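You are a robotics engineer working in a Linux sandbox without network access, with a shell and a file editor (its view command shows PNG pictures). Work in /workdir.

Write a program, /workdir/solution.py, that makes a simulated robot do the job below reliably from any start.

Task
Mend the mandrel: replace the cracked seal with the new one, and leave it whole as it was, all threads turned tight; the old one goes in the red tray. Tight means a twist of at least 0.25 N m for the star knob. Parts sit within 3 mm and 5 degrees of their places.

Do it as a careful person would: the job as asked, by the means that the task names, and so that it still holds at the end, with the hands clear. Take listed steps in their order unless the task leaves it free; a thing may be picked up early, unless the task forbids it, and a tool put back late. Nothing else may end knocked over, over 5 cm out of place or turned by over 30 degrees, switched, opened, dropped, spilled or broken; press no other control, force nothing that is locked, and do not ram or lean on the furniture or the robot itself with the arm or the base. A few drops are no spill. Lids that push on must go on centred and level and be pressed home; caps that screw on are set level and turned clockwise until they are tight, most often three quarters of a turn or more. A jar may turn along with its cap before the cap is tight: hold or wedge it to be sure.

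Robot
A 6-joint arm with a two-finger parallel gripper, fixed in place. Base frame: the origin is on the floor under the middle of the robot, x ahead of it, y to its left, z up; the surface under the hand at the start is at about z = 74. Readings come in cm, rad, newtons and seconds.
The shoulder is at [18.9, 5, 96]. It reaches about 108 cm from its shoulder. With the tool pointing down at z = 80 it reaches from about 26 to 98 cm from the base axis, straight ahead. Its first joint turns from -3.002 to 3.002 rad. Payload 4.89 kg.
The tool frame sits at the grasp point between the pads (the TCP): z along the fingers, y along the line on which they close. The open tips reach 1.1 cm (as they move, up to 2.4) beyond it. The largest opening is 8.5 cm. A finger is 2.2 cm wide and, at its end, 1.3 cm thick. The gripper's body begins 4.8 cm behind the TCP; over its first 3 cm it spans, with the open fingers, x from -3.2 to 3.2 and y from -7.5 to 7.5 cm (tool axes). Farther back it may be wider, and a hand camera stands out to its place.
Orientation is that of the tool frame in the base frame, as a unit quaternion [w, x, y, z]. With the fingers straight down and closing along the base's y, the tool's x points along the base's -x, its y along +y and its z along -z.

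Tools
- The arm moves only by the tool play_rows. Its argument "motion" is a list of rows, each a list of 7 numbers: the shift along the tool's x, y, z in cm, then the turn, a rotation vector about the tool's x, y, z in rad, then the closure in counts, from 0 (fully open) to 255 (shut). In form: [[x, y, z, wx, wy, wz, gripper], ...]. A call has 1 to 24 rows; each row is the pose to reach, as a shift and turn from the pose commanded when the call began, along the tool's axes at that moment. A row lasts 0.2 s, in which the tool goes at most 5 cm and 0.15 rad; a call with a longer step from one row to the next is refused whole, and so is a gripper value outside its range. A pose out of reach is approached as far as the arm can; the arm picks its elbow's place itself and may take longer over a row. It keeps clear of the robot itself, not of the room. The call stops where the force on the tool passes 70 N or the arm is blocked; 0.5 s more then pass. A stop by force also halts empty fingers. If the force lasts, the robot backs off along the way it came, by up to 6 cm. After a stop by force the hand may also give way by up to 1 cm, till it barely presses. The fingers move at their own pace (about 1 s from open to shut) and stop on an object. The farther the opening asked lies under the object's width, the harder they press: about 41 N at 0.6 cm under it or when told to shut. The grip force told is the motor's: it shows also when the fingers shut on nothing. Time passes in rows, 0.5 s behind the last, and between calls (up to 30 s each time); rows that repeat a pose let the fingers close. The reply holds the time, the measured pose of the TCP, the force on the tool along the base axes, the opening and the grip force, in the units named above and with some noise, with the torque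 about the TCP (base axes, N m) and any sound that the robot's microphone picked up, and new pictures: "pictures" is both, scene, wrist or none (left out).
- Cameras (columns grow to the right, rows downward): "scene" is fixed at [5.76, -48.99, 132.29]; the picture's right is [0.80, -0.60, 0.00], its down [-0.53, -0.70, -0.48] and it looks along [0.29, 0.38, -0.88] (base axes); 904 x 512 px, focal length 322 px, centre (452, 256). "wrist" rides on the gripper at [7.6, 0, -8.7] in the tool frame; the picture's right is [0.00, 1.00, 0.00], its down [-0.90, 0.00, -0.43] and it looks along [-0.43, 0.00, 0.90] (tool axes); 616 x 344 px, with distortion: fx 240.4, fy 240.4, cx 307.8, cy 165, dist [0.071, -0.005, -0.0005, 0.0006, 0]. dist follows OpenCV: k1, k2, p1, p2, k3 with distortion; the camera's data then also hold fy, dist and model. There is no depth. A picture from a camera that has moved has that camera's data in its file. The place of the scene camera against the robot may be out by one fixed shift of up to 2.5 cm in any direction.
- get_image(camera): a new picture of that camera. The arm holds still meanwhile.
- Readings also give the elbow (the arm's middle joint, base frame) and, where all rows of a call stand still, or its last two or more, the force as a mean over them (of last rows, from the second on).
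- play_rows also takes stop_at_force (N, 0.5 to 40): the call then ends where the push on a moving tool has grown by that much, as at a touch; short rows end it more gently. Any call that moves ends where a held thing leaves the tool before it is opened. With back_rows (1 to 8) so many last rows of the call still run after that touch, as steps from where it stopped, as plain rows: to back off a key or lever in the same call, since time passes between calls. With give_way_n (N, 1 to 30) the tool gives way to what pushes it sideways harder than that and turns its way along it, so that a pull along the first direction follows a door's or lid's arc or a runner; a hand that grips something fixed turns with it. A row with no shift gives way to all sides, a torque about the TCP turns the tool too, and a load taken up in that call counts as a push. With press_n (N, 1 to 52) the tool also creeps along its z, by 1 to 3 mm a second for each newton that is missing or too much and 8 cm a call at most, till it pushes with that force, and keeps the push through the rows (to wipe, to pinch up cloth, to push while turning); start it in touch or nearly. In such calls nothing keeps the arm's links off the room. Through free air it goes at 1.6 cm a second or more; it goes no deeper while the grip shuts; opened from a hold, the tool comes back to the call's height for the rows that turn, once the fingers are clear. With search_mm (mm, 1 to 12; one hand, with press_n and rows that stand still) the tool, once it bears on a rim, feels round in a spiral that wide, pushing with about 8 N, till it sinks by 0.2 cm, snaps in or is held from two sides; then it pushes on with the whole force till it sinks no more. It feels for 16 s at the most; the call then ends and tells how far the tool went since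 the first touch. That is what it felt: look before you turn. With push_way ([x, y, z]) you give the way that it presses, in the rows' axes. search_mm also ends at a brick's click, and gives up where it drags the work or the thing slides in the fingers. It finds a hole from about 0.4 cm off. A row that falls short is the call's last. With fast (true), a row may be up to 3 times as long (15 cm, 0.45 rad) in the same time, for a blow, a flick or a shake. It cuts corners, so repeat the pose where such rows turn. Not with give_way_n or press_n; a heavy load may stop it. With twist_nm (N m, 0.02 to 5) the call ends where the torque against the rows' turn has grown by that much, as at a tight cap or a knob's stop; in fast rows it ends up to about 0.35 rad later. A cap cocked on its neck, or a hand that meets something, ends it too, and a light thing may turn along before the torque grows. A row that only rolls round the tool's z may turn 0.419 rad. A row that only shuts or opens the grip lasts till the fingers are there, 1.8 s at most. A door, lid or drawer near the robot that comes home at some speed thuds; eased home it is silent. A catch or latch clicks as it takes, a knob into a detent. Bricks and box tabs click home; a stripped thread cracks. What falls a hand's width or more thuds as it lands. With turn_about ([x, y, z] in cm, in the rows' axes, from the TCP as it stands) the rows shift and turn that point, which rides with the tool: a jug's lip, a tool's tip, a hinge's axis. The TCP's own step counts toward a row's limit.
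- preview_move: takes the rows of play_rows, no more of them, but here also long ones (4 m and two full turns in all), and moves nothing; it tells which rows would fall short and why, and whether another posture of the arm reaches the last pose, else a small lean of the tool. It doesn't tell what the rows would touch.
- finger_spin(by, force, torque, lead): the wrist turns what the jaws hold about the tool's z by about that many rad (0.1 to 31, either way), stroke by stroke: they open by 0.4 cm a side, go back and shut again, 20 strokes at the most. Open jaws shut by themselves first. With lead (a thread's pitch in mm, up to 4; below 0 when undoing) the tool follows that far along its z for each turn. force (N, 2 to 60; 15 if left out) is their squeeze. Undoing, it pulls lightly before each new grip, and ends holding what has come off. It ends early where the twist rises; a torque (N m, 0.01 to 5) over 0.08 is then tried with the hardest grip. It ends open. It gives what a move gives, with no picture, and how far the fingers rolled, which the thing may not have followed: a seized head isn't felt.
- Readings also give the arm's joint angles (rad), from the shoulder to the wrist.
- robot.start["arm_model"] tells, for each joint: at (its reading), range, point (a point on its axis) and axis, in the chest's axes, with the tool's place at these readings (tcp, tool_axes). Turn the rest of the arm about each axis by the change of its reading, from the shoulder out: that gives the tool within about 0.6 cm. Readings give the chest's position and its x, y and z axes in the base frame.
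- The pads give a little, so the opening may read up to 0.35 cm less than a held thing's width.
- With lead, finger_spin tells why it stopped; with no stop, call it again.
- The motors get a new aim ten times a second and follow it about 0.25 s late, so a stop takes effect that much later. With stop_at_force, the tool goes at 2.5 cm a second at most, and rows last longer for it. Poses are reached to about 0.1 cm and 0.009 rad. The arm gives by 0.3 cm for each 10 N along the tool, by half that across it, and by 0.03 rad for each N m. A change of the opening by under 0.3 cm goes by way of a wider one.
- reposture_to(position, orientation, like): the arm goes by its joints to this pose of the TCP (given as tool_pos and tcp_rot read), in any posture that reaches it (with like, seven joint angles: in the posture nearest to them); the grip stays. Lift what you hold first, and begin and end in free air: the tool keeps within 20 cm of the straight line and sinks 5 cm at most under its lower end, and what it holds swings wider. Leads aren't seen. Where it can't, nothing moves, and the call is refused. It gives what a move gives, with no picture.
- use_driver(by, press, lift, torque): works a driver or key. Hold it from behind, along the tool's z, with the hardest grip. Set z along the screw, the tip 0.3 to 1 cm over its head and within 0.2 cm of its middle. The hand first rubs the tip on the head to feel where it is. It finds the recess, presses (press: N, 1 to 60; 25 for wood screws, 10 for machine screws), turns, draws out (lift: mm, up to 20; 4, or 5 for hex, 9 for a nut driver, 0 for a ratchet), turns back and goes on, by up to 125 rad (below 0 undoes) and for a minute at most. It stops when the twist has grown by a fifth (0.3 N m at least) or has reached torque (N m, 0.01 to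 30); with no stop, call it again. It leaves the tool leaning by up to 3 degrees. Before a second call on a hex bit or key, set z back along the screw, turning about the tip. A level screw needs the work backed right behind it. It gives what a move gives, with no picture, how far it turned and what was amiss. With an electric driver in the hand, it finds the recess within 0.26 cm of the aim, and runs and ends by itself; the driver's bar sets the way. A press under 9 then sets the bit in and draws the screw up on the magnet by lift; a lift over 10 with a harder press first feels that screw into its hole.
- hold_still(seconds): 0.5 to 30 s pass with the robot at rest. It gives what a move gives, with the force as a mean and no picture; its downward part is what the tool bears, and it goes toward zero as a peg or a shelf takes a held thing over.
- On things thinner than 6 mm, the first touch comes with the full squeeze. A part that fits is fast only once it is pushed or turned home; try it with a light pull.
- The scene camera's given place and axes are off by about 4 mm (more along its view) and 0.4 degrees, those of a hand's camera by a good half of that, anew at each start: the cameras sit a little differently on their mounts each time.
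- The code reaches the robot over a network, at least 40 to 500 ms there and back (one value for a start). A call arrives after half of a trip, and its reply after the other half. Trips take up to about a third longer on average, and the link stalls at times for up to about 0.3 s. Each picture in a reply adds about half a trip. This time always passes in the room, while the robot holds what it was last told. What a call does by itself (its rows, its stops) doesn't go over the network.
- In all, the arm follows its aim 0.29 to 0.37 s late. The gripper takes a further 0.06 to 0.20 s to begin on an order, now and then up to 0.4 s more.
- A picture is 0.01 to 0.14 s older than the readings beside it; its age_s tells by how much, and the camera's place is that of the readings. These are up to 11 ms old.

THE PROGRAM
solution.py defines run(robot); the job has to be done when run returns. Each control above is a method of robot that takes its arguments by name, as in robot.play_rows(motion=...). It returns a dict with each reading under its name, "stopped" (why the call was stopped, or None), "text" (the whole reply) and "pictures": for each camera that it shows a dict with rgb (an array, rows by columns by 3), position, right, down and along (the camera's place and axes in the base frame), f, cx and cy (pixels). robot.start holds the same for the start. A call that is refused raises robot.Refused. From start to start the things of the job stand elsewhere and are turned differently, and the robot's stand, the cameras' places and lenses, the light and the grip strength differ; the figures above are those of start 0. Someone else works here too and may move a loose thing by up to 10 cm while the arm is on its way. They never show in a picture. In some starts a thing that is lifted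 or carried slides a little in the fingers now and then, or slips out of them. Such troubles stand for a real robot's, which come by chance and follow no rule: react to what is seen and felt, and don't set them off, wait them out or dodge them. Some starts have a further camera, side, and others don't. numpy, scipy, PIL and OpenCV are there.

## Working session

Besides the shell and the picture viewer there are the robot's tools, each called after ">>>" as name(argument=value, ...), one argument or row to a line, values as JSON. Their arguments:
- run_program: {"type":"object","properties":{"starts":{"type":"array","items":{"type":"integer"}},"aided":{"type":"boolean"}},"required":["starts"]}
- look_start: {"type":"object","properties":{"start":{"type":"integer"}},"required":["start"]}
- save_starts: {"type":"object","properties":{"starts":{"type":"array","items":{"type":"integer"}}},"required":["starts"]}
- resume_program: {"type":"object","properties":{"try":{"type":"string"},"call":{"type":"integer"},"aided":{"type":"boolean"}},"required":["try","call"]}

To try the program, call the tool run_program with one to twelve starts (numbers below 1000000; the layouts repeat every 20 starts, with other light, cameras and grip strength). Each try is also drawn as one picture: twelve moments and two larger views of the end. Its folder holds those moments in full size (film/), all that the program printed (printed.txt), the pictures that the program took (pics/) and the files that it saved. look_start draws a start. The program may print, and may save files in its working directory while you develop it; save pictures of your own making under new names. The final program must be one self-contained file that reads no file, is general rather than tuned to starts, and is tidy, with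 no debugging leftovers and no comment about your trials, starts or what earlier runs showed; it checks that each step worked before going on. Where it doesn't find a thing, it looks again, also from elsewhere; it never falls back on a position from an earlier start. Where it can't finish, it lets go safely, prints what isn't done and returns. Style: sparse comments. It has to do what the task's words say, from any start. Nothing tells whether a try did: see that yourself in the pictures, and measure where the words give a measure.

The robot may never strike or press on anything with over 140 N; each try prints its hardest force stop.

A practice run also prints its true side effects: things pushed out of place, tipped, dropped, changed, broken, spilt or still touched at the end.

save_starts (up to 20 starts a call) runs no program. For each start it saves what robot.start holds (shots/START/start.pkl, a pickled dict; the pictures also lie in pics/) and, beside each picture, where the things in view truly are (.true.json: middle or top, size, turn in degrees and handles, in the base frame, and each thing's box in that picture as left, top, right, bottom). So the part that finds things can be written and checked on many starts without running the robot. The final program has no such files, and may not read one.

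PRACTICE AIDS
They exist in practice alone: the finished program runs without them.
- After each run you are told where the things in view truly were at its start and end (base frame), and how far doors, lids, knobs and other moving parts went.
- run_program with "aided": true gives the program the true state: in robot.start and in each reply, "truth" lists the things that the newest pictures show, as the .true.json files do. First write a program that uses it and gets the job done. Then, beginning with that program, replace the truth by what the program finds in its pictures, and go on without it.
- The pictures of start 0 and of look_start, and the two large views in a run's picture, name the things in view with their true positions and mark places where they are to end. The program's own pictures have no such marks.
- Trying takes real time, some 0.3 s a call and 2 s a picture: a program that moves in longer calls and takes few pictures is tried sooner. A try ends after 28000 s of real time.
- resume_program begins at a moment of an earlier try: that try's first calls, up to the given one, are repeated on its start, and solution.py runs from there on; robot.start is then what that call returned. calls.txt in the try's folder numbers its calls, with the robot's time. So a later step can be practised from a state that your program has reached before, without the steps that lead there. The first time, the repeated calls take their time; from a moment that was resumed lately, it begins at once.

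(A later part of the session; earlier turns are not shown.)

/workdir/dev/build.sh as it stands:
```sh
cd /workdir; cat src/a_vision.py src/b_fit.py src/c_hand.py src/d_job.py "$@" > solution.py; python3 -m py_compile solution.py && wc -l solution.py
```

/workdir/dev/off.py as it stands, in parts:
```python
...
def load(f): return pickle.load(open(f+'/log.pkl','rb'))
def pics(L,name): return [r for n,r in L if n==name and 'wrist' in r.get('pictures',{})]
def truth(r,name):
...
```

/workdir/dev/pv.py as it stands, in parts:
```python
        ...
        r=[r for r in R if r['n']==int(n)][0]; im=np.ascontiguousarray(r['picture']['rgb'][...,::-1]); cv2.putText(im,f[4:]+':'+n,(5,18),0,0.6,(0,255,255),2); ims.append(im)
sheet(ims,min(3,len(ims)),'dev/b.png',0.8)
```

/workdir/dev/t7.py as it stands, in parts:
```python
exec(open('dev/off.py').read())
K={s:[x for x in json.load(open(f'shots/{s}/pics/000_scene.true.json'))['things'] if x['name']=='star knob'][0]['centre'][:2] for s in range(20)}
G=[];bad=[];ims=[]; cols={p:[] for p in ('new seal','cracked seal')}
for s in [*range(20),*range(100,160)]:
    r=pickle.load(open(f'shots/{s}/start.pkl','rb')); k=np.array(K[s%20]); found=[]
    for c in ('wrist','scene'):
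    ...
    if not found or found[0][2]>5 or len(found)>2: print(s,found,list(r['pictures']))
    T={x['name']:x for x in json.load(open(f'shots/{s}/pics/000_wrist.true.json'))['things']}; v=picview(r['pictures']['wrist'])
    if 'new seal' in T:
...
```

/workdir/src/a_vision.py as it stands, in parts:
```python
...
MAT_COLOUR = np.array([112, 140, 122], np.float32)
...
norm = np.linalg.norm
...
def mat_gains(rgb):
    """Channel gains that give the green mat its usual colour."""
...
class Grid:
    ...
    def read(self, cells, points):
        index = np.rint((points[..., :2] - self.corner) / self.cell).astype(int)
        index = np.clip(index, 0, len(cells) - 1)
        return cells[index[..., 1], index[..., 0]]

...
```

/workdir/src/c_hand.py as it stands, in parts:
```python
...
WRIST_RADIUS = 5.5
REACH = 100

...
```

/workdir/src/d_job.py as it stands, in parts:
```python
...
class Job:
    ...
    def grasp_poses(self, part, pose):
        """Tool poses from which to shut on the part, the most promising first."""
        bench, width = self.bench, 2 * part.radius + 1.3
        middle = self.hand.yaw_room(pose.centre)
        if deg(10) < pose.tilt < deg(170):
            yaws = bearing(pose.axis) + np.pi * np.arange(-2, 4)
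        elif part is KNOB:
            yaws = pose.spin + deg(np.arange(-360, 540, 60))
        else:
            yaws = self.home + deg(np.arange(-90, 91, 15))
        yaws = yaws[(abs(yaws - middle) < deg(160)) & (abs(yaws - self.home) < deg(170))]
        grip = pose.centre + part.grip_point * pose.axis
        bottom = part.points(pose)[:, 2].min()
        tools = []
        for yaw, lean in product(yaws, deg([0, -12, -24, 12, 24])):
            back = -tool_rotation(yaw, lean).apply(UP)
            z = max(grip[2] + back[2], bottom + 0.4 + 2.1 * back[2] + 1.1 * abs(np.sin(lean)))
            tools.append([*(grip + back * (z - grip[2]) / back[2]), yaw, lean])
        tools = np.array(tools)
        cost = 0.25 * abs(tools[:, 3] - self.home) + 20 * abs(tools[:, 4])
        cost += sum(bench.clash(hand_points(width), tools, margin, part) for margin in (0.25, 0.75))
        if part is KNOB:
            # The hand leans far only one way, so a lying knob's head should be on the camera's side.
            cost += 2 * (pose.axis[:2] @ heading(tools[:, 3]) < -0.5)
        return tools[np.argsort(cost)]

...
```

```bash
cd /workdir && cat dev/off.py && cat > dev/t8.py <<'E'
exec(open('dev/off.py').read())
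ims=[]
for s in (9,18,101,110,114,116,139,154,103):
    r=pickle.load(open(f'shots/{s}/start.pkl','rb'))
    T={x['name']:x for x in json.load(open(f'shots/{s}/pics/000_wrist.true.json'))['things']}
    im=r['pictures']['wrist']['rgb'].copy()
    if 'new seal' in T:
        b=[int(v) for v in T['new seal']['box']] if 'box' in T['new seal'] else None
        if b: cv2.rectangle(im,(b[0]-4,b[1]-4),(b[2]+4,b[3]+4),(255,255,0),1)
    cv2.putText(im,str(s),(5,20),0,0.7,(255,255,0),2)
    ims.append(im)
rows=[np.hstack(ims[i:i+3]) for i in range(0,9,3)]
cv2.imwrite('dev/b.png',np.vstack(rows)[...,::-1])
E
python3 dev/t8.py
```

```text
import pickle,sys,glob,json,time
for f in sorted(glob.glob('/workdir/src/[ab]_*.py')): exec(open(f).read())
np.set_printoptions(precision=2,suppress=True,linewidth=200)
def picview(p,g=None):
    g=mat_gains(p['rgb']) if g is None else g
    M=np.array([p['right'],p['down'],p['along']]).T
    return View(p,g,p['position'],Rotation.from_matrix(M))
def paint(v):
    C=dict(mat=(60,130,60),grey=(150,150,150),white=(255,255,255),blue=(255,80,0),red=(0,0,200),brown=(0,255,255),orange=(0,140,255),dark=(255,0,255))
    im=np.zeros(v.masks['mat'].shape+(3,),np.float32)
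    for k,c in C.items():
        a=v.masks[k][...,None]; im=im*(1-a)+a*np.array(c)
    return im.astype(np.uint8)
def sheet(ims,cols,out,sc=1):
    ims=[cv2.resize(i,None,fx=sc,fy=sc,interpolation=cv2.INTER_AREA if sc<1 else cv2.INTER_CUBIC) for i in ims]
    while len(ims)%cols: ims.append(np.zeros_like(ims[0]))
    cv2.imwrite(out,np.vstack([np.hstack(ims[i:i+cols]) for i in range(0,len(ims),cols)]))
def load(f): return pickle.load(open(f+'/log.pkl','rb'))
def pics(L,name): return [r for n,r in L if n==name and 'wrist' in r.get('pictures',{})]
def truth(r,name):
    t=[x for x in r['truth'] if x['name']==name]; return t[0] if t else None
```

View /workdir/dev/b.png

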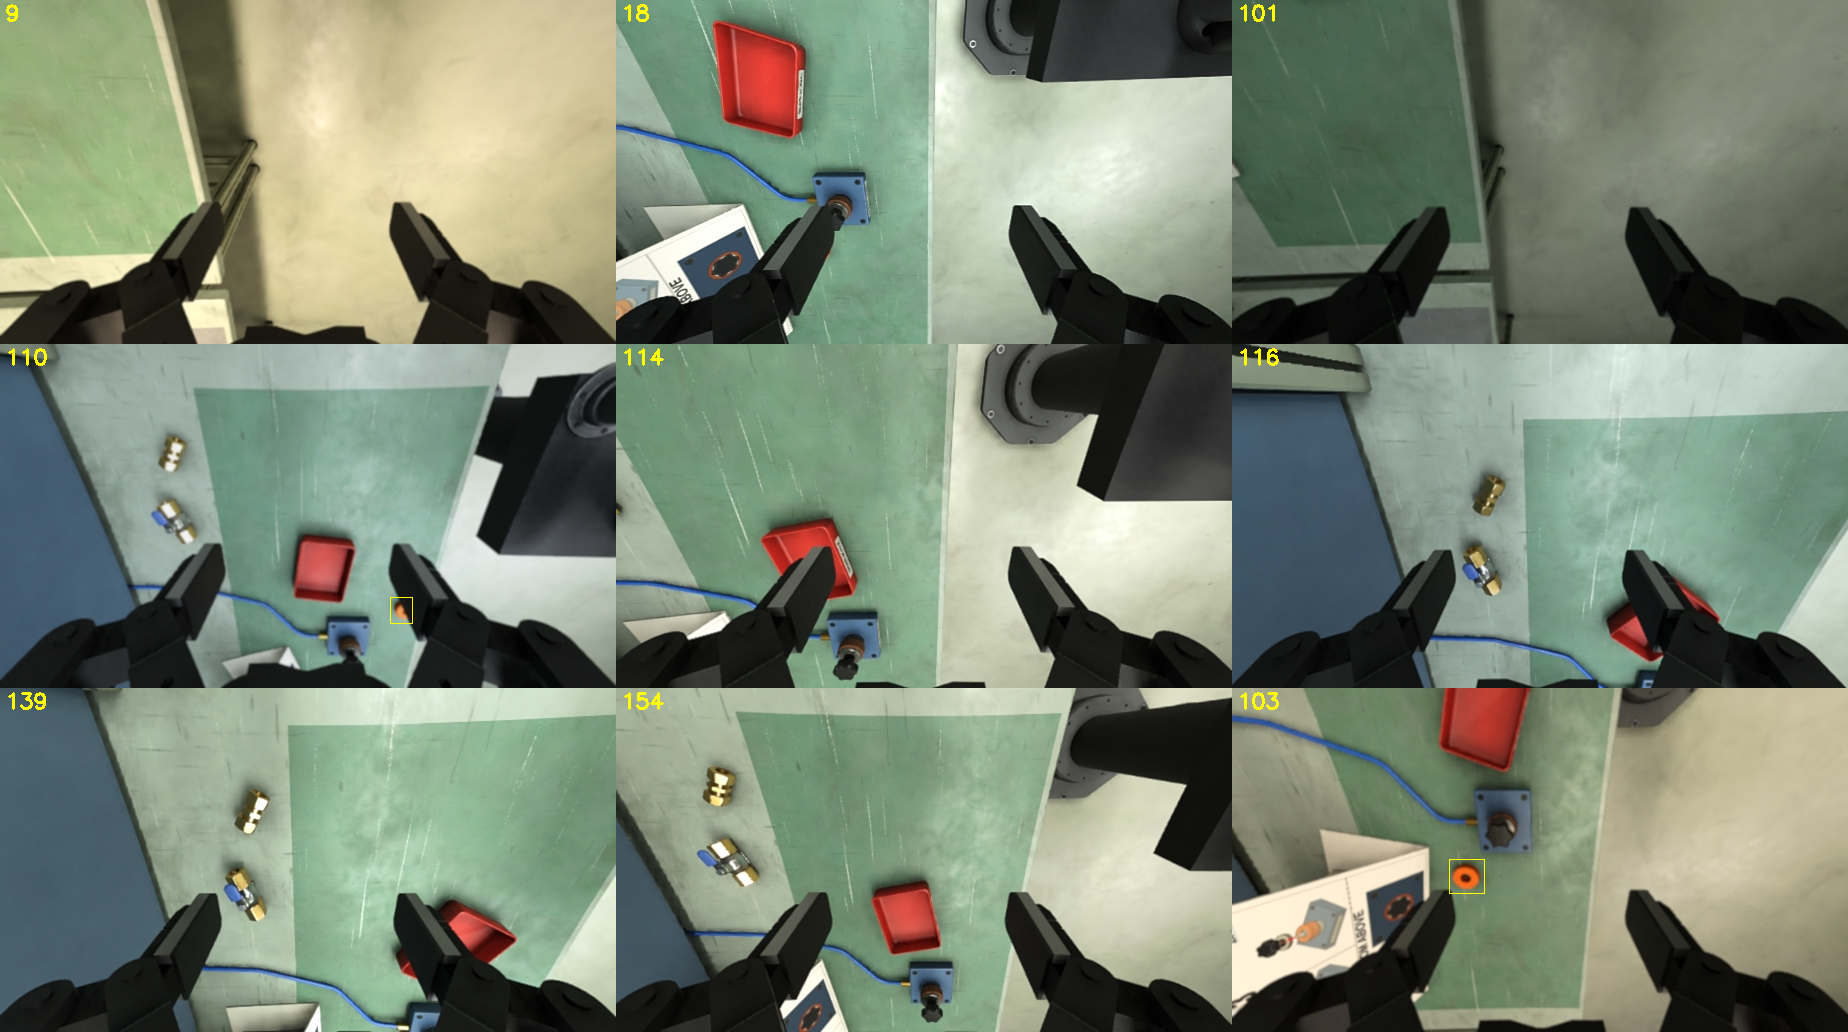

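```bash
cd /workdir && cat dev/chaos.py && cat dev/tail.py && cat > dev/t9.py <<'E'
exec(open('dev/off.py').read())
R=[]
for s in range(100,160):
    r=pickle.load(open(f'shots/{s}/start.pkl','rb')); im=r['pictures']['wrist']['rgb']
    m=MAT_COLOUR/mat_gains(im); g=cv2.cvtColor(im,cv2.COLOR_RGB2GRAY).astype(np.float32)
    gr=np.hypot(cv2.Sobel(g,5,1,0),cv2.Sobel(g,5,0,1)); sharp=np.quantile(gr,0.998)/m[1]
    noise=np.median(abs(g-cv2.medianBlur(g,3)))+np.mean(abs(g-cv2.GaussianBlur(g,(0,0),1))[gr<20])
    R.append([s,m[1],m[0]/m[1],m[2]/m[1],sharp,noise])
R=np.array(R)
for i,n in enumerate(['green','r/g','b/g','sharp','noise'],1):
    o=R[np.argsort(R[:,i])]; print(n,'low',[(int(a[0]),round(a[i],2)) for a in o[:4]],'high',[(int(a[0]),round(a[i],2)) for a in o[-4:]])
E
python3 dev/t9.py
```

```text
# ======== development: own faults
rng = np.random.default_rng(); DONE = set()
def stack(): return [f.name for f in traceback.extract_stack()]
def phase(): return [n for n in stack() if n in ('take_knob_off', 'discard_old_seal', 'fit_new_seal', 'put_knob_back')][0]
_play = Hand.play
def play(self, poses, rows, **o):
    if self.held_width and 'travel' in stack() and norm(poses[-1, :2] - self.place[:2]) > 4 and ('drop', phase()) not in DONE:
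        DONE.add(('drop', phase()))
        if rng.random() < P_DROP:
            k = int(rng.integers(0, max(1, len(rows) - 2)))
            rows = [r[:6] + [0 if i >= k else r[6]] for i, r in enumerate(rows[:k + 3])]
            _play(self, poses[:k + 3], rows); say('  # !! OWN DROP')
            self.held_width, self.load = None, self.load[:0]; self.fingers(0); raise Slipped
    return _play(self, poses, rows, **o)
Hand.play = play
_align = Job.align
def align(self):
    _align(self)
    if self.hand.held_width and ('off', phase()) not in DONE:
        DONE.add(('off', phase()))
        if rng.random() < P_OFF:
            d = rng.uniform(0.5, 1.1) * heading(rng.uniform(0, 7)); self.hand.place[:2] += d; say('  # !! OWN OFFSET', d)
Job.align = align
_tray = Job.put_in_tray
def put_in_tray(self, part):
    if 'tray' not in DONE and rng.random() < P_TRAY:
        d = rng.uniform(4, 9) * heading(rng.uniform(0, 7)); self.bench.tray = self.bench.tray[0] + d, self.bench.tray[1]; say('  # !! OWN TRAY SHIFT', d)
    DONE.add('tray'); return _tray(self, part)
Job.put_in_tray = put_in_tray
P_DROP, P_OFF, P_TRAY = 0.85, 0.3, 0.5


# ======== development logging
import pickle, time, traceback, sys
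np.set_printoptions(precision=2, suppress=True, linewidth=200)
LOG = open('log.txt', 'w'); REC = []; STATE = {'n': 0, 'truth': {}}
def say(*a): print(*a, file=LOG, flush=True)
class Proxy:
    def __init__(s, r): s.r = r; s.start = r.start; s.Refused = r.Refused
    def __getattr__(s, name):
        def call(**kw):
            r = getattr(s.r, name)(**kw); STATE['n'] += 1
            for x in r.get('truth', []): STATE['truth'][x['name']] = x
            who = [f.name for f in traceback.extract_stack()[:-1] if f.name not in ('w', 'play', 'follow', 'run', '_run', '<module>')][-3:]
            if name == 'play_rows':
                extra = [l[:230] for l in r['text'].split('\n') if not l.startswith(('chest', 'elbow', 'joint', 'time', 'tool', 'tcp', 'wrist', 'mean', 'ft_', 'grip'))]
                x = measured_pose(r)[1].apply([1, 0, 0])
                say(STATE['n'], '.'.join(who), 't', r['time_s'], 'p', r['tool_pos'], 'yaw %.0f lean %.0f' % (np.degrees(bearing(x)), np.degrees(np.arcsin(x[2]))), 'F', r.get('mean force', r['wrist_force']), 'Mz', r['ft_torque'][2], 'w', r['grip_width'], *extra)
            elif name == 'preview_move' and 'short' in r['text']: say(STATE['n'], who, r['text'][:110])
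            return r
        return call
def show(x):
    if isinstance(x, Pose): return 'Pose %s tilt %.0f spin %.0f match %.2f misfit %.2f' % (x.centre, np.degrees(x.tilt), np.degrees(x.spin), x.match, x.misfit)
    if isinstance(x, Part):
        t = STATE['truth'].get(x.name); return x.name + (' <%s tilt %s yaw %s>' % (t['centre'], t['tilt'], t['yaw']) if t else '')
    if isinstance(x, (list, tuple)): return '[' + ', '.join(map(show, x[:4])) + ']'
    if isinstance(x, (np.ndarray, bool, int, float, np.bool_, type(None))): return str(x)
    return '.'
def trace(owner, name):
    f = getattr(owner, name) if isinstance(owner, type) else owner[name]
    def w(*a, **k):
        t0 = time.process_time(); r = f(*a, **k)
        say('  #', name, *[show(x) for x in a if show(x) != '.' and show(x)[:2] != '[.'], '->', show(r), 'cpu %.1f' % (time.process_time() - t0)); return r
    setattr(owner, name, w) if isinstance(owner, type) else owner.__setitem__(name, w)
for n in ('fit_pose', 'plate_pose', 'calibrate'): trace(globals(), n)
for n in ('inspect', 'pick', 'stand_aside', 'put_on_stud', 'put_in_tray', 'unscrew', 'screw_on', 'in_tray', 'after_slip'): trace(Job, n)
trace(Bench, 'free_spots')
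_view = Job.view
def view(self):
    v = _view(self)
    REC.append(dict(n=STATE['n'], who=[f.name for f in traceback.extract_stack()[-6:-1]], picture=self.hand.reply['pictures']['wrist'], gains=self.gains, position=v.position, rotation=v.rotation.as_matrix(), truth=self.hand.reply.get('truth'), stud=self.bench and self.bench.stud))
    return v
Job.view = view
_fit = Outlines.fit
def fit(self, start, free):
    p = _fit(self, start, free)
    if len(self.patches) == 1: say('  # hover', show(self.part), show(p), 'moved', p.centre - start.centre)
    return p
Outlines.fit = fit
_run = run
def run(robot):
    try: _run(Proxy(robot))
    finally: pickle.dump(REC, open('views.pkl', 'wb'))
green low [(101, np.float64(99.0)), (155, np.float64(107.0)), (158, np.float64(111.0)), (134, np.float64(113.0))] high [(129, np.float64(173.0)), (121, np.float64(175.0)), (139, np.float64(181.0)), (117, np.float64(183.0))]
r/g low [(112, np.float64(0.72)), (102, np.float64(0.72)), (151, np.float64(0.72)), (123, np.float64(0.72))] high [(135, np.float64(0.83)), (129, np.float64(0.83)), (125, np.float64(0.84)), (150, np.float64(0.89))]
b/g low [(104, np.float64(0.72)), (107, np.float64(0.73)), (131, np.float64(0.74)), (124, np.float64(0.75))] high [(138, np.float64(0.86)), (137, np.float64(0.87)), (116, np.float64(0.88)), (110, np.float64(0.89))]
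sharp low [(128, np.float64(2.25)), (141, np.float64(2.36)), (111, np.float64(2.39)), (101, np.float64(2.55))] high [(149, np.float64(5.37)), (126, np.float64(5.71)), (156, np.float64(5.83)), (102, np.float64(5.99))]
noise low [(101, np.float64(0.54)), (128, np.float64(0.56)), (146, np.float64(0.58)), (134, np.float64(0.58))] high [(149, np.float64(0.76)), (153, np.float64(0.8)), (156, np.float64(0.81)), (129, np.float64(1.81))]
```

```bash
cd /workdir && sed -i 's/deg(\[0, -12, -24, 12, 24\])/deg([0, -12, -24, -30, 12, 24])/' src/d_job.py && sed -i 's/^REACH = 100/REACH = 103/' src/c_hand.py && sed -i 's/^P_DROP, P_OFF, P_TRAY = .*/P_DROP, P_OFF, P_TRAY = 0, 0, 1/' dev/chaos.py && sh dev/build.sh dev/tail.py dev/chaos.py
```

```text
1237 solution.py
```

>>> run_program(
  starts=[101,155,117,139,150,104,110,128,141,129,102,126],
  aided=true,
)

```text
start 101: the program ran to its end; ended at 832 s after 320 calls; force stops 0; side effects: none; picture: runs/020_start101/film.png
truly, at the start (base frame, cm): new seal middle [39.4, -73.6, 74.9], turned -117.0 degrees; star knob middle [35.0, -56.0, 80.9], turned 180.0 degrees; cracked seal middle [35.0, -56.0, 78.3], turned 180.0 degrees; red tray top [14.2, -67.0, 74.4], turned -179.0 degrees
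truly, at the end (base frame, cm): new seal middle [35.0, -56.0, 78.3], turned -117.0 degrees; star knob middle [35.0, -56.0, 80.9], turned 80.0 degrees; cracked seal middle [14.2, -66.8, 75.3], turned -180.0 degrees; red tray top [14.2, -67.0, 74.4], turned -179.0 degrees; tray middle [14.2, -67.0, 75.7], turned -179.0 degrees; ball valve lever middle [0.6, -91.5, 78.8], turned to 0.0 degrees (shut 90.0, open 0.0); ball valve middle [2.0, -91.0, 76.2], turned -160.0 degrees; brass coupling middle [-11.0, -89.0, 75.4], turned 150.0 degrees
truly, parts that move: ball valve lever turns from 90 (shut) to 0 (open) degrees: 0 at the start, 0 to 0 on the way, 0 at the end

start 155: the program ran to its end; ended at 812 s after 322 calls; force stops 0; side effects: none; picture: runs/020_start155/film.png
truly, at the start (base frame, cm): new seal middle [68.9, -37.7, 74.9], turned -142.0 degrees; star knob middle [50.0, -46.0, 80.9], turned -180.0 degrees; cracked seal middle [50.0, -46.0, 78.3], turned -180.0 degrees; red tray top [32.6, -56.9, 74.4], turned 176.0 degrees; tray middle [32.6, -56.9, 75.7], turned 176.0 degrees; ball valve lever middle [15.6, -81.5, 78.8], turned to 0.0 degrees (shut 90.0, open 0.0); ball valve middle [17.0, -81.0, 76.2], turned -160.0 degrees
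truly, at the end (base frame, cm): new seal middle [50.0, -46.0, 78.3], turned -145.0 degrees; star knob middle [50.0, -46.0, 80.9], turned -138.0 degrees; cracked seal middle [32.8, -56.8, 75.3], turned 176.0 degrees; red tray top [32.5, -57.0, 74.4], turned 176.0 degrees; tray middle [32.5, -57.0, 75.7], turned 176.0 degrees; ball valve lever middle [15.6, -81.5, 78.8], turned to 0.0 degrees (shut 90.0, open 0.0); ball valve middle [17.0, -81.0, 76.2], turned -160.0 degrees; brass coupling middle [4.0, -79.0, 75.4], turned 150.0 degrees
truly, parts that move: ball valve lever turns from 90 (shut) to 0 (open) degrees: 0 at the start, 0 to 0 on the way, 0 at the end

start 117: the program ran to its end; ended at 747 s after 296 calls; force stops 0; side effects: none; picture: runs/020_start117/film.png
truly, at the start (base frame, cm): new seal middle [55.9, -42.1, 74.9], turned 31.0 degrees; star knob middle [40.0, -46.0, 80.9], turned -180.0 degrees; cracked seal middle [40.0, -46.0, 78.3], turned -180.0 degrees; red tray top [24.6, -38.8, 74.4], turned 174.0 degrees; tray middle [24.6, -38.8, 75.7], turned 174.0 degrees; ball valve middle [7.0, -81.0, 76.2], turned -160.0 degrees
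truly, at the end (base frame, cm): new seal middle [40.0, -46.0, 78.3], turned 33.0 degrees; star knob middle [40.0, -46.0, 80.9], turned -99.0 degrees; cracked seal middle [24.6, -38.8, 75.3], turned 174.0 degrees; red tray top [24.6, -38.8, 74.4], turned 174.0 degrees; tray middle [24.6, -38.8, 75.7], turned 174.0 degrees

start 139: the program ran to its end; ended at 783 s after 335 calls; force stops 0; side effects: none; picture: runs/020_start139/film.png
truly, at the start (base frame, cm): new seal middle [46.6, -54.4, 74.9], turned -145.0 degrees; star knob middle [35.0, -51.0, 80.9], turned 180.0 degrees; cracked seal middle [35.0, -51.0, 78.3], turned 180.0 degrees; red tray top [12.6, -52.7, 74.4], turned 151.0 degrees; brass coupling middle [-11.0, -84.0, 75.4], turned 150.0 degrees; ball valve lever middle [0.6, -86.5, 78.8], turned to 0.0 degrees (shut 90.0, open 0.0); ball valve middle [2.0, -86.0, 76.2], turned -160.0 degrees; tray middle [12.6, -52.7, 75.7], turned 151.0 degrees
truly, at the end (base frame, cm): new seal middle [35.0, -51.0, 78.3], turned -146.0 degrees; star knob middle [35.0, -51.0, 80.9], turned 88.0 degrees; cracked seal middle [13.0, -53.0, 75.3], turned -152.0 degrees; red tray top [12.8, -53.1, 74.4], turned 152.0 degrees; tray middle [12.8, -53.1, 75.7], turned 152.0 degrees; ball valve lever middle [0.6, -86.5, 78.8], turned to 0.0 degrees (shut 90.0, open 0.0); ball valve middle [2.0, -86.0, 76.2], turned -160.0 degrees; brass coupling middle [-11.0, -84.0, 75.4], turned 150.0 degrees
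truly, parts that move: ball valve lever turns from 90 (shut) to 0 (open) degrees: 0 at the start, 0 to 0 on the way, 0 at the end

start 150: the program ran to its end; ended at 741 s after 297 calls; force stops 0; side effects: none; picture: runs/020_start150/film.png
truly, at the start (base frame, cm): new seal middle [35.6, -32.8, 74.9], turned 123.0 degrees; star knob middle [45.0, -46.0, 80.9], turned -180.0 degrees; cracked seal middle [45.0, -46.0, 78.3], turned -180.0 degrees; red tray top [23.4, -52.8, 74.4], turned 172.0 degrees; tray middle [23.4, -52.8, 75.7], turned 172.0 degrees; ball valve lever middle [10.6, -81.5, 78.8], turned to 0.0 degrees (shut 90.0, open 0.0); ball valve middle [12.0, -81.0, 76.2], turned -160.0 degrees; brass coupling middle [-1.0, -79.0, 75.4], turned 150.0 degrees
truly, at the end (base frame, cm): new seal middle [45.0, -46.0, 78.3], turned 123.0 degrees; star knob middle [45.0, -46.0, 80.9], turned 6.0 degrees; cracked seal middle [23.4, -52.7, 75.3], turned 173.0 degrees; red tray top [23.4, -52.8, 74.4], turned 173.0 degrees; tray middle [23.4, -52.8, 75.7], turned 173.0 degrees; ball valve lever middle [10.6, -81.5, 78.8], turned to 0.0 degrees (shut 90.0, open 0.0); ball valve middle [12.0, -81.0, 76.2], turned -160.0 degrees; brass coupling middle [-1.0, -79.0, 75.4], turned 150.0 degrees
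truly, parts that move: ball valve lever turns from 90 (shut) to 0 (open) degrees: 0 at the start, 0 to 0 on the way, 0 at the end

start 104: the program ran to its end; ended at 732 s after 281 calls; force stops 0; side effects: none; picture: runs/020_start104/film.png
truly, at the start (base frame, cm): new seal middle [59.1, -49.7, 74.9], turned 83.0 degrees; star knob middle [45.0, -51.0, 80.9], turned -180.0 degrees; cracked seal middle [45.0, -51.0, 78.3], turned -180.0 degrees; red tray top [26.8, -45.5, 74.4], turned 148.0 degrees; tray middle [26.8, -45.5, 75.7], turned 148.0 degrees
truly, at the end (base frame, cm): new seal middle [45.0, -51.0, 78.3], turned 80.0 degrees; star knob middle [45.0, -51.0, 80.9], turned 84.0 degrees; cracked seal middle [26.9, -45.4, 75.3], turned 153.0 degrees; red tray top [26.8, -45.5, 74.4], turned 148.0 degrees; tray middle [26.8, -45.5, 75.7], turned 148.0 degrees
truly, parts that move: ball valve lever turns from 90 (shut) to 0 (open) degrees: 0 at the start, 0 to 0 on the way, 0 at the end

start 110: the program ran to its end; ended at 793 s after 302 calls; force stops 0; side effects: none; picture: runs/020_start110/film.png
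truly, at the start (base frame, cm): new seal middle [35.6, -32.8, 74.9], turned 123.0 degrees; star knob middle [45.0, -46.0, 80.9], turned 180.0 degrees; cracked seal middle [45.0, -46.0, 78.3], turned 180.0 degrees; red tray top [23.4, -52.8, 74.4], turned 172.0 degrees; brass coupling middle [-1.0, -79.0, 75.4], turned 150.0 degrees; ball valve lever middle [10.6, -81.5, 78.8], turned to 0.0 degrees (shut 90.0, open 0.0); tray middle [23.4, -52.8, 75.7], turned 172.0 degrees; ball valve middle [12.0, -81.0, 76.2], turned -160.0 degrees
truly, at the end (base frame, cm): new seal middle [45.0, -46.0, 78.3], turned 121.0 degrees; star knob middle [45.0, -46.0, 80.9], turned -175.0 degrees; cracked seal middle [23.3, -52.9, 75.3], turned 173.0 degrees; red tray top [23.4, -52.8, 74.4], turned 172.0 degrees; tray middle [23.4, -52.8, 75.7], turned 172.0 degrees; ball valve lever middle [10.6, -81.5, 78.8], turned to 0.0 degrees (shut 90.0, open 0.0); ball valve middle [12.0, -81.0, 76.2], turned -160.0 degrees; brass coupling middle [-1.0, -79.0, 75.4], turned 150.0 degrees
truly, parts that move: ball valve lever turns from 90 (shut) to 0 (open) degrees: 0 at the start, 0 to 0 on the way, 0 at the end

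start 128: the program ran to its end; ended at 883 s after 340 calls; force stops 0; side effects: none; picture: runs/020_start128/film.png
truly, at the start (base frame, cm): new seal middle [61.4, -49.7, 74.9], turned 6.0 degrees; star knob middle [50.0, -51.0, 80.9], turned -180.0 degrees; cracked seal middle [50.0, -51.0, 78.3], turned -180.0 degrees; red tray top [34.6, -49.5, 74.4], turned 176.0 degrees
truly, at the end (base frame, cm): new seal middle [50.0, -51.0, 78.3], turned 35.0 degrees; star knob middle [50.0, -51.0, 80.9], turned -16.0 degrees; cracked seal middle [33.4, -49.6, 75.3], turned 165.0 degrees; red tray top [34.6, -49.6, 74.4], turned 176.0 degrees; tray middle [34.6, -49.6, 75.7], turned 176.0 degrees; ball valve lever middle [15.6, -86.5, 78.8], turned to 0.0 degrees (shut 90.0, open 0.0); ball valve middle [17.0, -86.0, 76.2], turned -160.0 degrees
truly, parts that move: ball valve lever turns from 90 (shut) to 0 (open) degrees: 0 at the start, 0 to 0 on the way, 0 at the end
The cracked seal slipped out of the fingers; looking for it.

start 141: the program ran to its end; ended at 883 s after 324 calls; force stops 0; side effects: none; picture: runs/020_start141/film.png
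truly, at the start (base frame, cm): new seal middle [39.4, -73.6, 74.9], turned -117.0 degrees; star knob middle [35.0, -56.0, 80.9], turned 180.0 degrees; cracked seal middle [35.0, -56.0, 78.3], turned 180.0 degrees; red tray top [14.2, -67.0, 74.4], turned -179.0 degrees
truly, at the end (base frame, cm): new seal middle [35.0, -56.1, 78.3], turned -117.0 degrees; star knob middle [35.0, -56.0, 80.9], turned 45.0 degrees; cracked seal middle [12.7, -67.2, 75.3], turned -180.0 degrees; red tray top [14.2, -67.0, 74.4], turned -179.0 degrees; tray middle [14.2, -67.0, 75.7], turned -179.0 degrees; ball valve lever middle [0.6, -91.5, 78.8], turned to 0.0 degrees (shut 90.0, open 0.0); ball valve middle [2.0, -91.0, 76.2], turned -160.0 degrees; brass coupling middle [-11.0, -89.0, 75.4], turned 150.0 degrees
truly, parts that move: ball valve lever turns from 90 (shut) to 0 (open) degrees: 0 at the start, 0 to 0 on the way, 0 at the end

start 129: the program ran to its end; ended at 852 s after 340 calls; force stops 0; side effects: none; picture: runs/020_start129/film.png
truly, at the start (base frame, cm): new seal middle [53.9, -57.4, 74.9], turned -86.0 degrees; star knob middle [35.0, -51.0, 80.9], turned -180.0 degrees; cracked seal middle [35.0, -51.0, 78.3], turned -180.0 degrees; red tray top [17.7, -54.7, 74.4], turned -162.0 degrees; tray middle [17.7, -54.7, 75.7], turned -162.0 degrees; ball valve lever middle [0.6, -86.5, 78.8], turned to 0.0 degrees (shut 90.0, open 0.0); ball valve middle [2.0, -86.0, 76.2], turned -160.0 degrees; brass coupling middle [-11.0, -84.0, 75.4], turned 150.0 degrees
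truly, at the end (base frame, cm): new seal middle [35.0, -51.0, 78.3], turned -85.0 degrees; star knob middle [35.0, -51.0, 80.9], turned 99.0 degrees; cracked seal middle [17.7, -54.6, 75.3], turned -65.0 degrees; red tray top [17.8, -54.7, 74.4], turned -162.0 degrees; tray middle [17.8, -54.7, 75.7], turned -162.0 degrees; ball valve lever middle [0.6, -86.5, 78.8], turned to 0.0 degrees (shut 90.0, open 0.0); ball valve middle [2.0, -86.0, 76.2], turned -160.0 degrees
truly, parts that move: ball valve lever turns from 90 (shut) to 0 (open) degrees: 0 at the start, 0 to 0 on the way, 0 at the end

start 102: the program ran to its end; ended at 869 s after 335 calls; force stops 0; side effects: none; picture: runs/020_start102/film.png
truly, at the start (base frame, cm): new seal middle [48.6, -56.4, 74.9], turned 89.0 degrees; star knob middle [45.0, -46.0, 80.9], turned 180.0 degrees; cracked seal middle [45.0, -46.0, 78.3], turned 180.0 degrees; red tray top [27.5, -42.0, 74.4], turned 156.0 degrees; tray middle [27.5, -42.0, 75.7], turned 156.0 degrees
truly, at the end (base frame, cm): new seal middle [45.0, -46.0, 78.3], turned 37.0 degrees; star knob middle [45.0, -46.0, 80.9], turned 24.0 degrees; cracked seal middle [24.3, -44.7, 75.3], turned 135.0 degrees; red tray top [25.4, -44.3, 74.4], turned 162.0 degrees; tray middle [25.4, -44.3, 75.7], turned 162.0 degrees; ball valve lever middle [10.6, -81.5, 78.8], turned to 0.0 degrees (shut 90.0, open 0.0); ball valve middle [12.0, -81.0, 76.2], turned -160.0 degrees
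truly, parts that move: ball valve lever turns from 90 (shut) to 0 (open) degrees: 0 at the start, 0 to 0 on the way, 0 at the end

start 126: the program ran to its end; ended at 740 s after 310 calls; force stops 0; side effects: none; picture: runs/020_start126/film.png
truly, at the start (base frame, cm): new seal middle [71.8, -64.9, 74.9], turned -151.0 degrees; star knob middle [50.0, -51.0, 80.9], turned 180.0 degrees; cracked seal middle [50.0, -51.0, 78.3], turned 180.0 degrees; red tray top [31.3, -64.5, 74.4], turned -157.0 degrees; tray middle [31.3, -64.5, 75.7], turned -157.0 degrees
truly, at the end (base frame, cm): new seal middle [50.0, -51.0, 78.3], turned -145.0 degrees; star knob middle [50.0, -51.0, 80.9], turned 27.0 degrees; cracked seal middle [31.3, -64.6, 75.3], turned -157.0 degrees; red tray top [31.3, -64.5, 74.4], turned -157.0 degrees; tray middle [31.3, -64.5, 75.7], turned -157.0 degrees; ball valve lever middle [15.6, -86.5, 78.8], turned to 0.0 degrees (shut 90.0, open 0.0); ball valve middle [17.0, -86.0, 76.2], turned -160.0 degrees; brass coupling middle [4.0, -84.0, 75.4], turned 150.0 degrees
truly, parts that move: ball valve lever turns from 90 (shut) to 0 (open) degrees: 0 at the start, 0 to 0 on the way, 0 at the end
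```

```bash
cd /workdir && for s in 102 139; do echo == $s; awk '/OWN TRAY/{f=1} f{print; n++} n>26{exit}' runs/020_start$s/log.txt | cut -c1-230; done
```

```text
== 102
  # !! OWN TRAY SHIFT [0.6  7.44]
115 put_in_tray.put_in_tray.travel t 290.6 p [37.47, -40.76, 81.82] yaw 79 lean 0 F [0.4, 0.0, 0.0] Mz -0.01 w 5.21
116 put_in_tray.put_in_tray.travel t 293.9 p [28.18, -34.25, 81.75] yaw 66 lean -0 F [-0.04, 0.13, -0.15] Mz 0.03 w 5.21
117 put_in_tray.put_in_tray.move t 296.7 p [28.08, -34.44, 93.94] yaw 66 lean -0 F [0.3, -0.5, -0.2] Mz 0.01 w 5.21
118 put_in_tray.put_in_tray.travel t 301.0 p [28.01, -34.57, 81.81] yaw 66 lean -0 F [0.2, -0.17, -0.6] Mz -0.02 w 5.21
119 put_in_tray.put_in_tray.move t 303.8 p [28.31, -34.5, 93.9] yaw 66 lean -0 F [-0.6, 0.4, -0.3] Mz -0.01 w 5.21
120 put_in_tray.put_in_tray.travel t 308.0 p [27.89, -34.54, 81.98] yaw 66 lean -0 F [0.16, 0.0, -0.63] Mz 0.03 w 5.21
121 put_in_tray.put_in_tray.move t 310.9 p [27.88, -34.58, 94.14] yaw 66 lean -0 F [-0.1, 0.2, 0.0] Mz -0.03 w 5.21
122 put_in_tray.put_in_tray.travel t 315.3 p [28.09, -34.51, 81.82] yaw 66 lean -0 F [0.11, -0.01, -0.55] Mz 0.01 w 5.21
123 put_in_tray.put_in_tray.move t 318.1 p [28.03, -34.69, 93.85] yaw 66 lean 0 F [0.0, 0.5, -0.5] Mz 0.0 w 5.21
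124 put_in_tray.stand_aside.travel t 320.9 p [28.12, -34.44, 93.91] yaw 90 lean 0 F [-0.02, -0.07, -0.42] Mz 0.0 w 5.21
  # free_spots [ 28.08 -34.53  93.94] -> [[ 11.21 -43.51], [ 12.96 -37.76], [  8.96 -49.26], [ 43.21 -34.76]] cpu 0.4
127 put_in_tray.stand_aside.travel t 327.1 p [22.8, -37.28, 81.43] yaw 90 lean 0 F [-0.2, -0.7, -0.8] Mz -0.01 w 5.21
128 put_in_tray.stand_aside.travel t 331.4 p [11.29, -43.35, 78.05] yaw 90 lean 0 F [0.0, 0.8, -0.7] Mz 0.01 w 5.21
129 lower.feel_to.move t 334.2 p [11.34, -43.47, 76.53] yaw 90 lean 0 F [-0.1, -0.7, -0.4] Mz 0.0 w 5.21 stopped in row 10: the force on the tool changed by as much as was asked; the commanded pose now lies on the row's line, as f
130 release.fingers.roll t 335.7 p [11.34, -43.47, 76.53] yaw 90 lean 0 F [-0.09, -0.13, 0.04] Mz 0.02 w 6.67
131 release.feel_to.move t 337.2 p [11.34, -43.32, 78.09] yaw 90 lean 0 F [0.3, 0.7, 0.2] Mz -0.01 w 6.67
132 lower.release.move t 338.6 p [11.34, -43.6, 82.92] yaw 90 lean -0 F [0.0, 0.3, 0.0] Mz 0.02 w 6.67
133 put_in_tray.stand_aside.travel t 340.4 p [11.34, -43.59, 82.89] yaw 90 lean 0 F [0.1, 0.1, 0.2] Mz -0.02 w 6.67
  # stand_aside cracked seal <[11.3, -43.6, 74.9] tilt 0 yaw 180.0> -> None cpu 1.9
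135 overviews.look.travel t 345.2 p [28.14, -34.48, 95.84] yaw 90 lean 0 F [0.33, 0.11, -0.11] Mz 0.02 w 8.49
137 locate_tray.look.travel t 348.4 p [25.71, -47.22, 95.9] yaw 90 lean 0 F [0.0, -0.79, -0.09] Mz 0.0 w 8.49
  # put_in_tray cracked seal <[11.3, -43.6, 74.9] tilt 0 yaw 180.0> -> None cpu 5.8
139 overviews.look.travel t 351.7 p [11.37, -43.54, 95.89] yaw 90 lean 0 F [-0.51, 0.13, -0.04] Mz 0.02 w 8.49
141 inspect.look.travel t 356.6 p [11.01, -43.17, 87.04] yaw 5 lean -0 F [0.18, 0.02, -0.19] Mz 0.0 w 8.49
143 inspect.look.travel t 360.9 p [11.09, -43.15, 87.03] yaw 94 lean -0 F [-0.1, -0.1, 0.5] Mz 0.01 w 8.49
144 inspect.look.travel t 364.4 p [11.2, -43.14, 87.13] yaw 175 lean -0 F [-0.16, 0.21, -0.07] Mz -0.01 w 8.49
== 139
  # !! OWN TRAY SHIFT [ 0.78 -4.09]
115 put_in_tray.put_in_tray.travel t 263.4 p [25.85, -53.41, 81.79] yaw 78 lean -0 F [0.1, -0.1, 0.2] Mz -0.02 w 5.18
116 put_in_tray.put_in_tray.travel t 266.7 p [13.54, -56.7, 81.95] yaw 61 lean -0 F [-0.24, -0.05, -0.35] Mz 0.0 w 5.18
117 lower.feel_to.move t 270.4 p [13.6, -56.78, 79.2] yaw 61 lean -1 F [-0.3, 0.4, 3.8] Mz -0.01 w 5.18
118 lower.feel_to.move t 272.4 p [13.45, -56.95, 78.28] yaw 61 lean -0 F [-0.4, 0.2, 0.7] Mz 0.04 w 5.18 stopped in row 8: the force on the tool changed by as much as was asked; the commanded pose now lies on the row's line, as fa
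119 release.fingers.roll t 273.5 p [13.52, -56.87, 78.17] yaw 61 lean -0 F [0.06, -0.03, 0.12] Mz -0.01 w 6.68
120 release.feel_to.move t 274.7 p [13.67, -56.81, 79.76] yaw 61 lean -0 F [-0.1, 0.3, -0.4] Mz 0.01 w 6.68
121 lower.release.move t 275.9 p [13.61, -56.89, 84.64] yaw 61 lean -0 F [0.4, 0.0, 0.1] Mz -0.01 w 6.68
  # put_in_tray cracked seal <[13.8, -56.9, 76.7] tilt 42 yaw 151.0> -> None cpu 0.5
123 overviews.look.travel t 278.7 p [13.39, -56.91, 96.07] yaw 90 lean 0 F [0.0, 0.24, 0.46] Mz 0.03 w 8.5
125 inspect.look.travel t 283.0 p [13.9, -57.14, 86.94] yaw 5 lean -0 F [-0.03, -0.13, -0.11] Mz 0.01 w 8.5
127 inspect.look.travel t 286.7 p [13.69, -57.13, 86.89] yaw 93 lean -0 F [0.1, 0.3, -1.2] Mz -0.04 w 8.5
128 inspect.look.travel t 290.0 p [13.71, -57.13, 86.9] yaw 175 lean 0 F [0.01, 0.19, 0.05] Mz -0.01 w 8.5
130 inspect.look.travel t 294.2 p [13.7, -57.08, 86.9] yaw 90 lean 0 F [-0.17, -0.14, -0.26] Mz -0.04 w 8.5
  # fit_pose cracked seal <[13.8, -56.9, 76.7] tilt 42 yaw 151.0> [ 13.68 -57.1   76.5 ] [ 35.   -51.04] -> Pose [ 13.75 -56.91  76.77] tilt 44 spin 78 match 0.94 misfit 0.18 cpu 2.8
  # inspect cracked seal <[13.8, -56.9, 76.7] tilt 42 yaw 151.0> [ 13.84 -57.1 ] 0.72 -> Pose [ 13.75 -56.91  76.43] tilt 44 spin 78 match 0.94 misfit 0.18 cpu 4.6
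132 overviews.look.travel t 300.0 p [12.79, -53.02, 95.9] yaw 90 lean 0 F [-0.13, 0.66, 0.14] Mz 0.0 w 8.5
134 locate_tray.look.travel t 301.9 p [12.68, -56.14, 96.0] yaw 90 lean 0 F [0.11, -0.9, 0.02] Mz 0.02 w 8.5
  # in_tray Pose [ 13.75 -56.91  76.43] tilt 44 spin 78 match 0.94 misfit 0.18 -> False cpu 1.0
136 bring.pick.travel t 305.4 p [13.99, -56.94, 83.58] yaw 62 lean 0 F [-0.04, -0.43, -0.35] Mz 0.0 w 6.43
  # hover cracked seal <[13.8, -56.9, 76.7] tilt 42 yaw 151.0> Pose [ 13.67 -57.05  76.43] tilt 44 spin 78 match 0.92 misfit 0.12 moved [-0.09 -0.14  0.  ]
137 bring.pick.move t 306.5 p [13.76, -56.97, 83.35] yaw 62 lean 0 F [0.9, -0.1, 0.2] Mz -0.02 w 6.43
138 pick.feel_to.move t 311.6 p [13.46, -57.11, 77.5] yaw 62 lean 0 F [0.6, 0.2, 0.8] Mz -0.03 w 6.43 stopped in row 21: the force on the tool changed by as much as was asked; the commanded pose now lies on the row's line, as far 
139 pick.feel_to.move t 312.9 p [13.71, -56.93, 78.19] yaw 62 lean 0 F [-0.3, 0.4, 0.0] Mz -0.02 w 6.43
140 pick.fingers.roll t 314.7 p [13.71, -56.93, 78.19] yaw 61 lean 0 F [0.06, 0.31, 0.16] Mz 0.0 w 5.19
141 pick.feel_to.move t 315.9 p [13.67, -57.07, 79.68] yaw 61 lean 0 F [-0.1, 0.3, 0.0] Mz 0.01 w 5.19
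  # pick cracked seal <[13.6, -56.9, 78.2] tilt 42 yaw 151.0> Pose [ 13.75 -56.91  76.43] tilt 44 spin 78 match 0.94 misfit 0.18 -> True cpu 1.2
```

```bash
cd /workdir && cat > dev/t10.py <<'E'
exec(open('dev/off.py').read())
V=pickle.load(open(sys.argv[1]+'/views.pkl','rb')); last=None
for v in V:
    t=[x for x in v['truth'] if x['name']=='tray']
    if t:
        c=np.array([*t[0]['centre'][:2],t[0]['yaw']])
        if last is None or norm(c-last)>0.15: print(v['n'],v['who'][-3:],c)
        last=c
E
python3 dev/t10.py runs/020_start102; awk '$1>=144 && $1<=175' runs/020_start102/log.txt | cut -c1-200
```

```text
4 ['run', 'find_mandrel', 'look'] [ 27.5 -42.  156. ]
135 ['locate_tray', 'overviews', 'look'] [ 25.4 -44.3 162. ]
144 inspect.look.travel t 364.4 p [11.2, -43.14, 87.13] yaw 175 lean -0 F [-0.16, 0.21, -0.07] Mz -0.01 w 8.49
146 inspect.look.travel t 369.2 p [11.06, -43.18, 86.95] yaw 90 lean -0 F [-0.05, -0.03, 0.21] Mz 0.05 w 8.49
148 overviews.look.travel t 374.9 p [25.37, -44.45, 96.07] yaw 90 lean -0 F [0.46, 0.11, 0.19] Mz 0.03 w 8.49
150 locate_tray.look.travel t 377.5 p [25.18, -47.09, 95.89] yaw 90 lean -0 F [0.34, -0.04, 0.46] Mz -0.02 w 8.49
152 bring.pick.travel t 383.0 p [11.41, -43.47, 82.59] yaw 90 lean -0 F [-0.21, -0.02, -0.61] Mz -0.02 w 6.47
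154 overviews.look.travel t 386.6 p [11.45, -43.42, 96.11] yaw 90 lean -0 F [0.08, 0.38, 0.64] Mz 0.03 w 8.49
156 inspect.look.travel t 391.3 p [15.18, -38.08, 86.86] yaw 5 lean -0 F [0.19, -0.28, -0.06] Mz 0.02 w 8.49
158 inspect.look.travel t 395.5 p [15.44, -38.17, 86.99] yaw 94 lean -0 F [0.3, -0.1, -0.6] Mz 0.02 w 8.49
159 inspect.look.travel t 399.0 p [15.44, -38.17, 86.98] yaw 175 lean 0 F [-0.15, -0.12, -0.03] Mz 0.02 w 8.49
161 inspect.look.travel t 403.7 p [15.41, -38.12, 86.98] yaw 90 lean 0 F [0.08, -0.36, 0.06] Mz 0.01 w 8.49
163 overviews.look.travel t 410.6 p [25.41, -44.32, 96.03] yaw 90 lean 0 F [0.59, -0.09, 0.37] Mz 0.0 w 8.49
165 locate_tray.look.travel t 413.2 p [25.52, -47.28, 96.01] yaw 90 lean 0 F [0.23, -0.73, 0.04] Mz 0.01 w 8.49
167 bring.pick.travel t 417.6 p [15.71, -38.21, 82.47] yaw 135 lean -0 F [-0.35, -0.06, 0.04] Mz 0.0 w 6.46
168 bring.pick.move t 419.0 p [15.79, -38.37, 82.32] yaw 135 lean -0 F [-0.1, -0.6, -0.2] Mz 0.0 w 6.46
169 pick.feel_to.move t 423.9 p [15.6, -38.3, 76.5] yaw 135 lean -0 F [0.6, 0.0, 0.3] Mz -0.03 w 6.46
170 pick.fingers.roll t 426.4 p [15.62, -38.31, 76.53] yaw 135 lean -0 F [-0.11, -0.09, 0.0] Mz 0.01 w 5.2
171 pick.feel_to.move t 427.8 p [15.67, -38.29, 78.04] yaw 135 lean -0 F [0.9, 0.7, 0.1] Mz 0.03 w 5.2
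172 put_in_tray.put_in_tray.travel t 432.8 p [24.17, -44.91, 81.88] yaw 65 lean -0 F [0.0, -0.8, -0.2] Mz -0.02 w 5.2
173 lower.feel_to.move t 436.9 p [24.31, -44.71, 79.08] yaw 65 lean -0 F [-0.3, -0.9, -0.2] Mz 0.0 w 5.2
174 lower.feel_to.move t 440.3 p [24.27, -44.68, 76.91] yaw 65 lean 0 F [-0.3, -0.5, 0.1] Mz -0.01 w 5.2 stopped in row 14: the force on the tool changed by as much as was asked; the commanded pose no
175 release.fingers.roll t 441.8 p [24.27, -44.68, 76.91] yaw 65 lean -0 F [0.07, 0.24, 0.08] Mz -0.02 w 6.7
```

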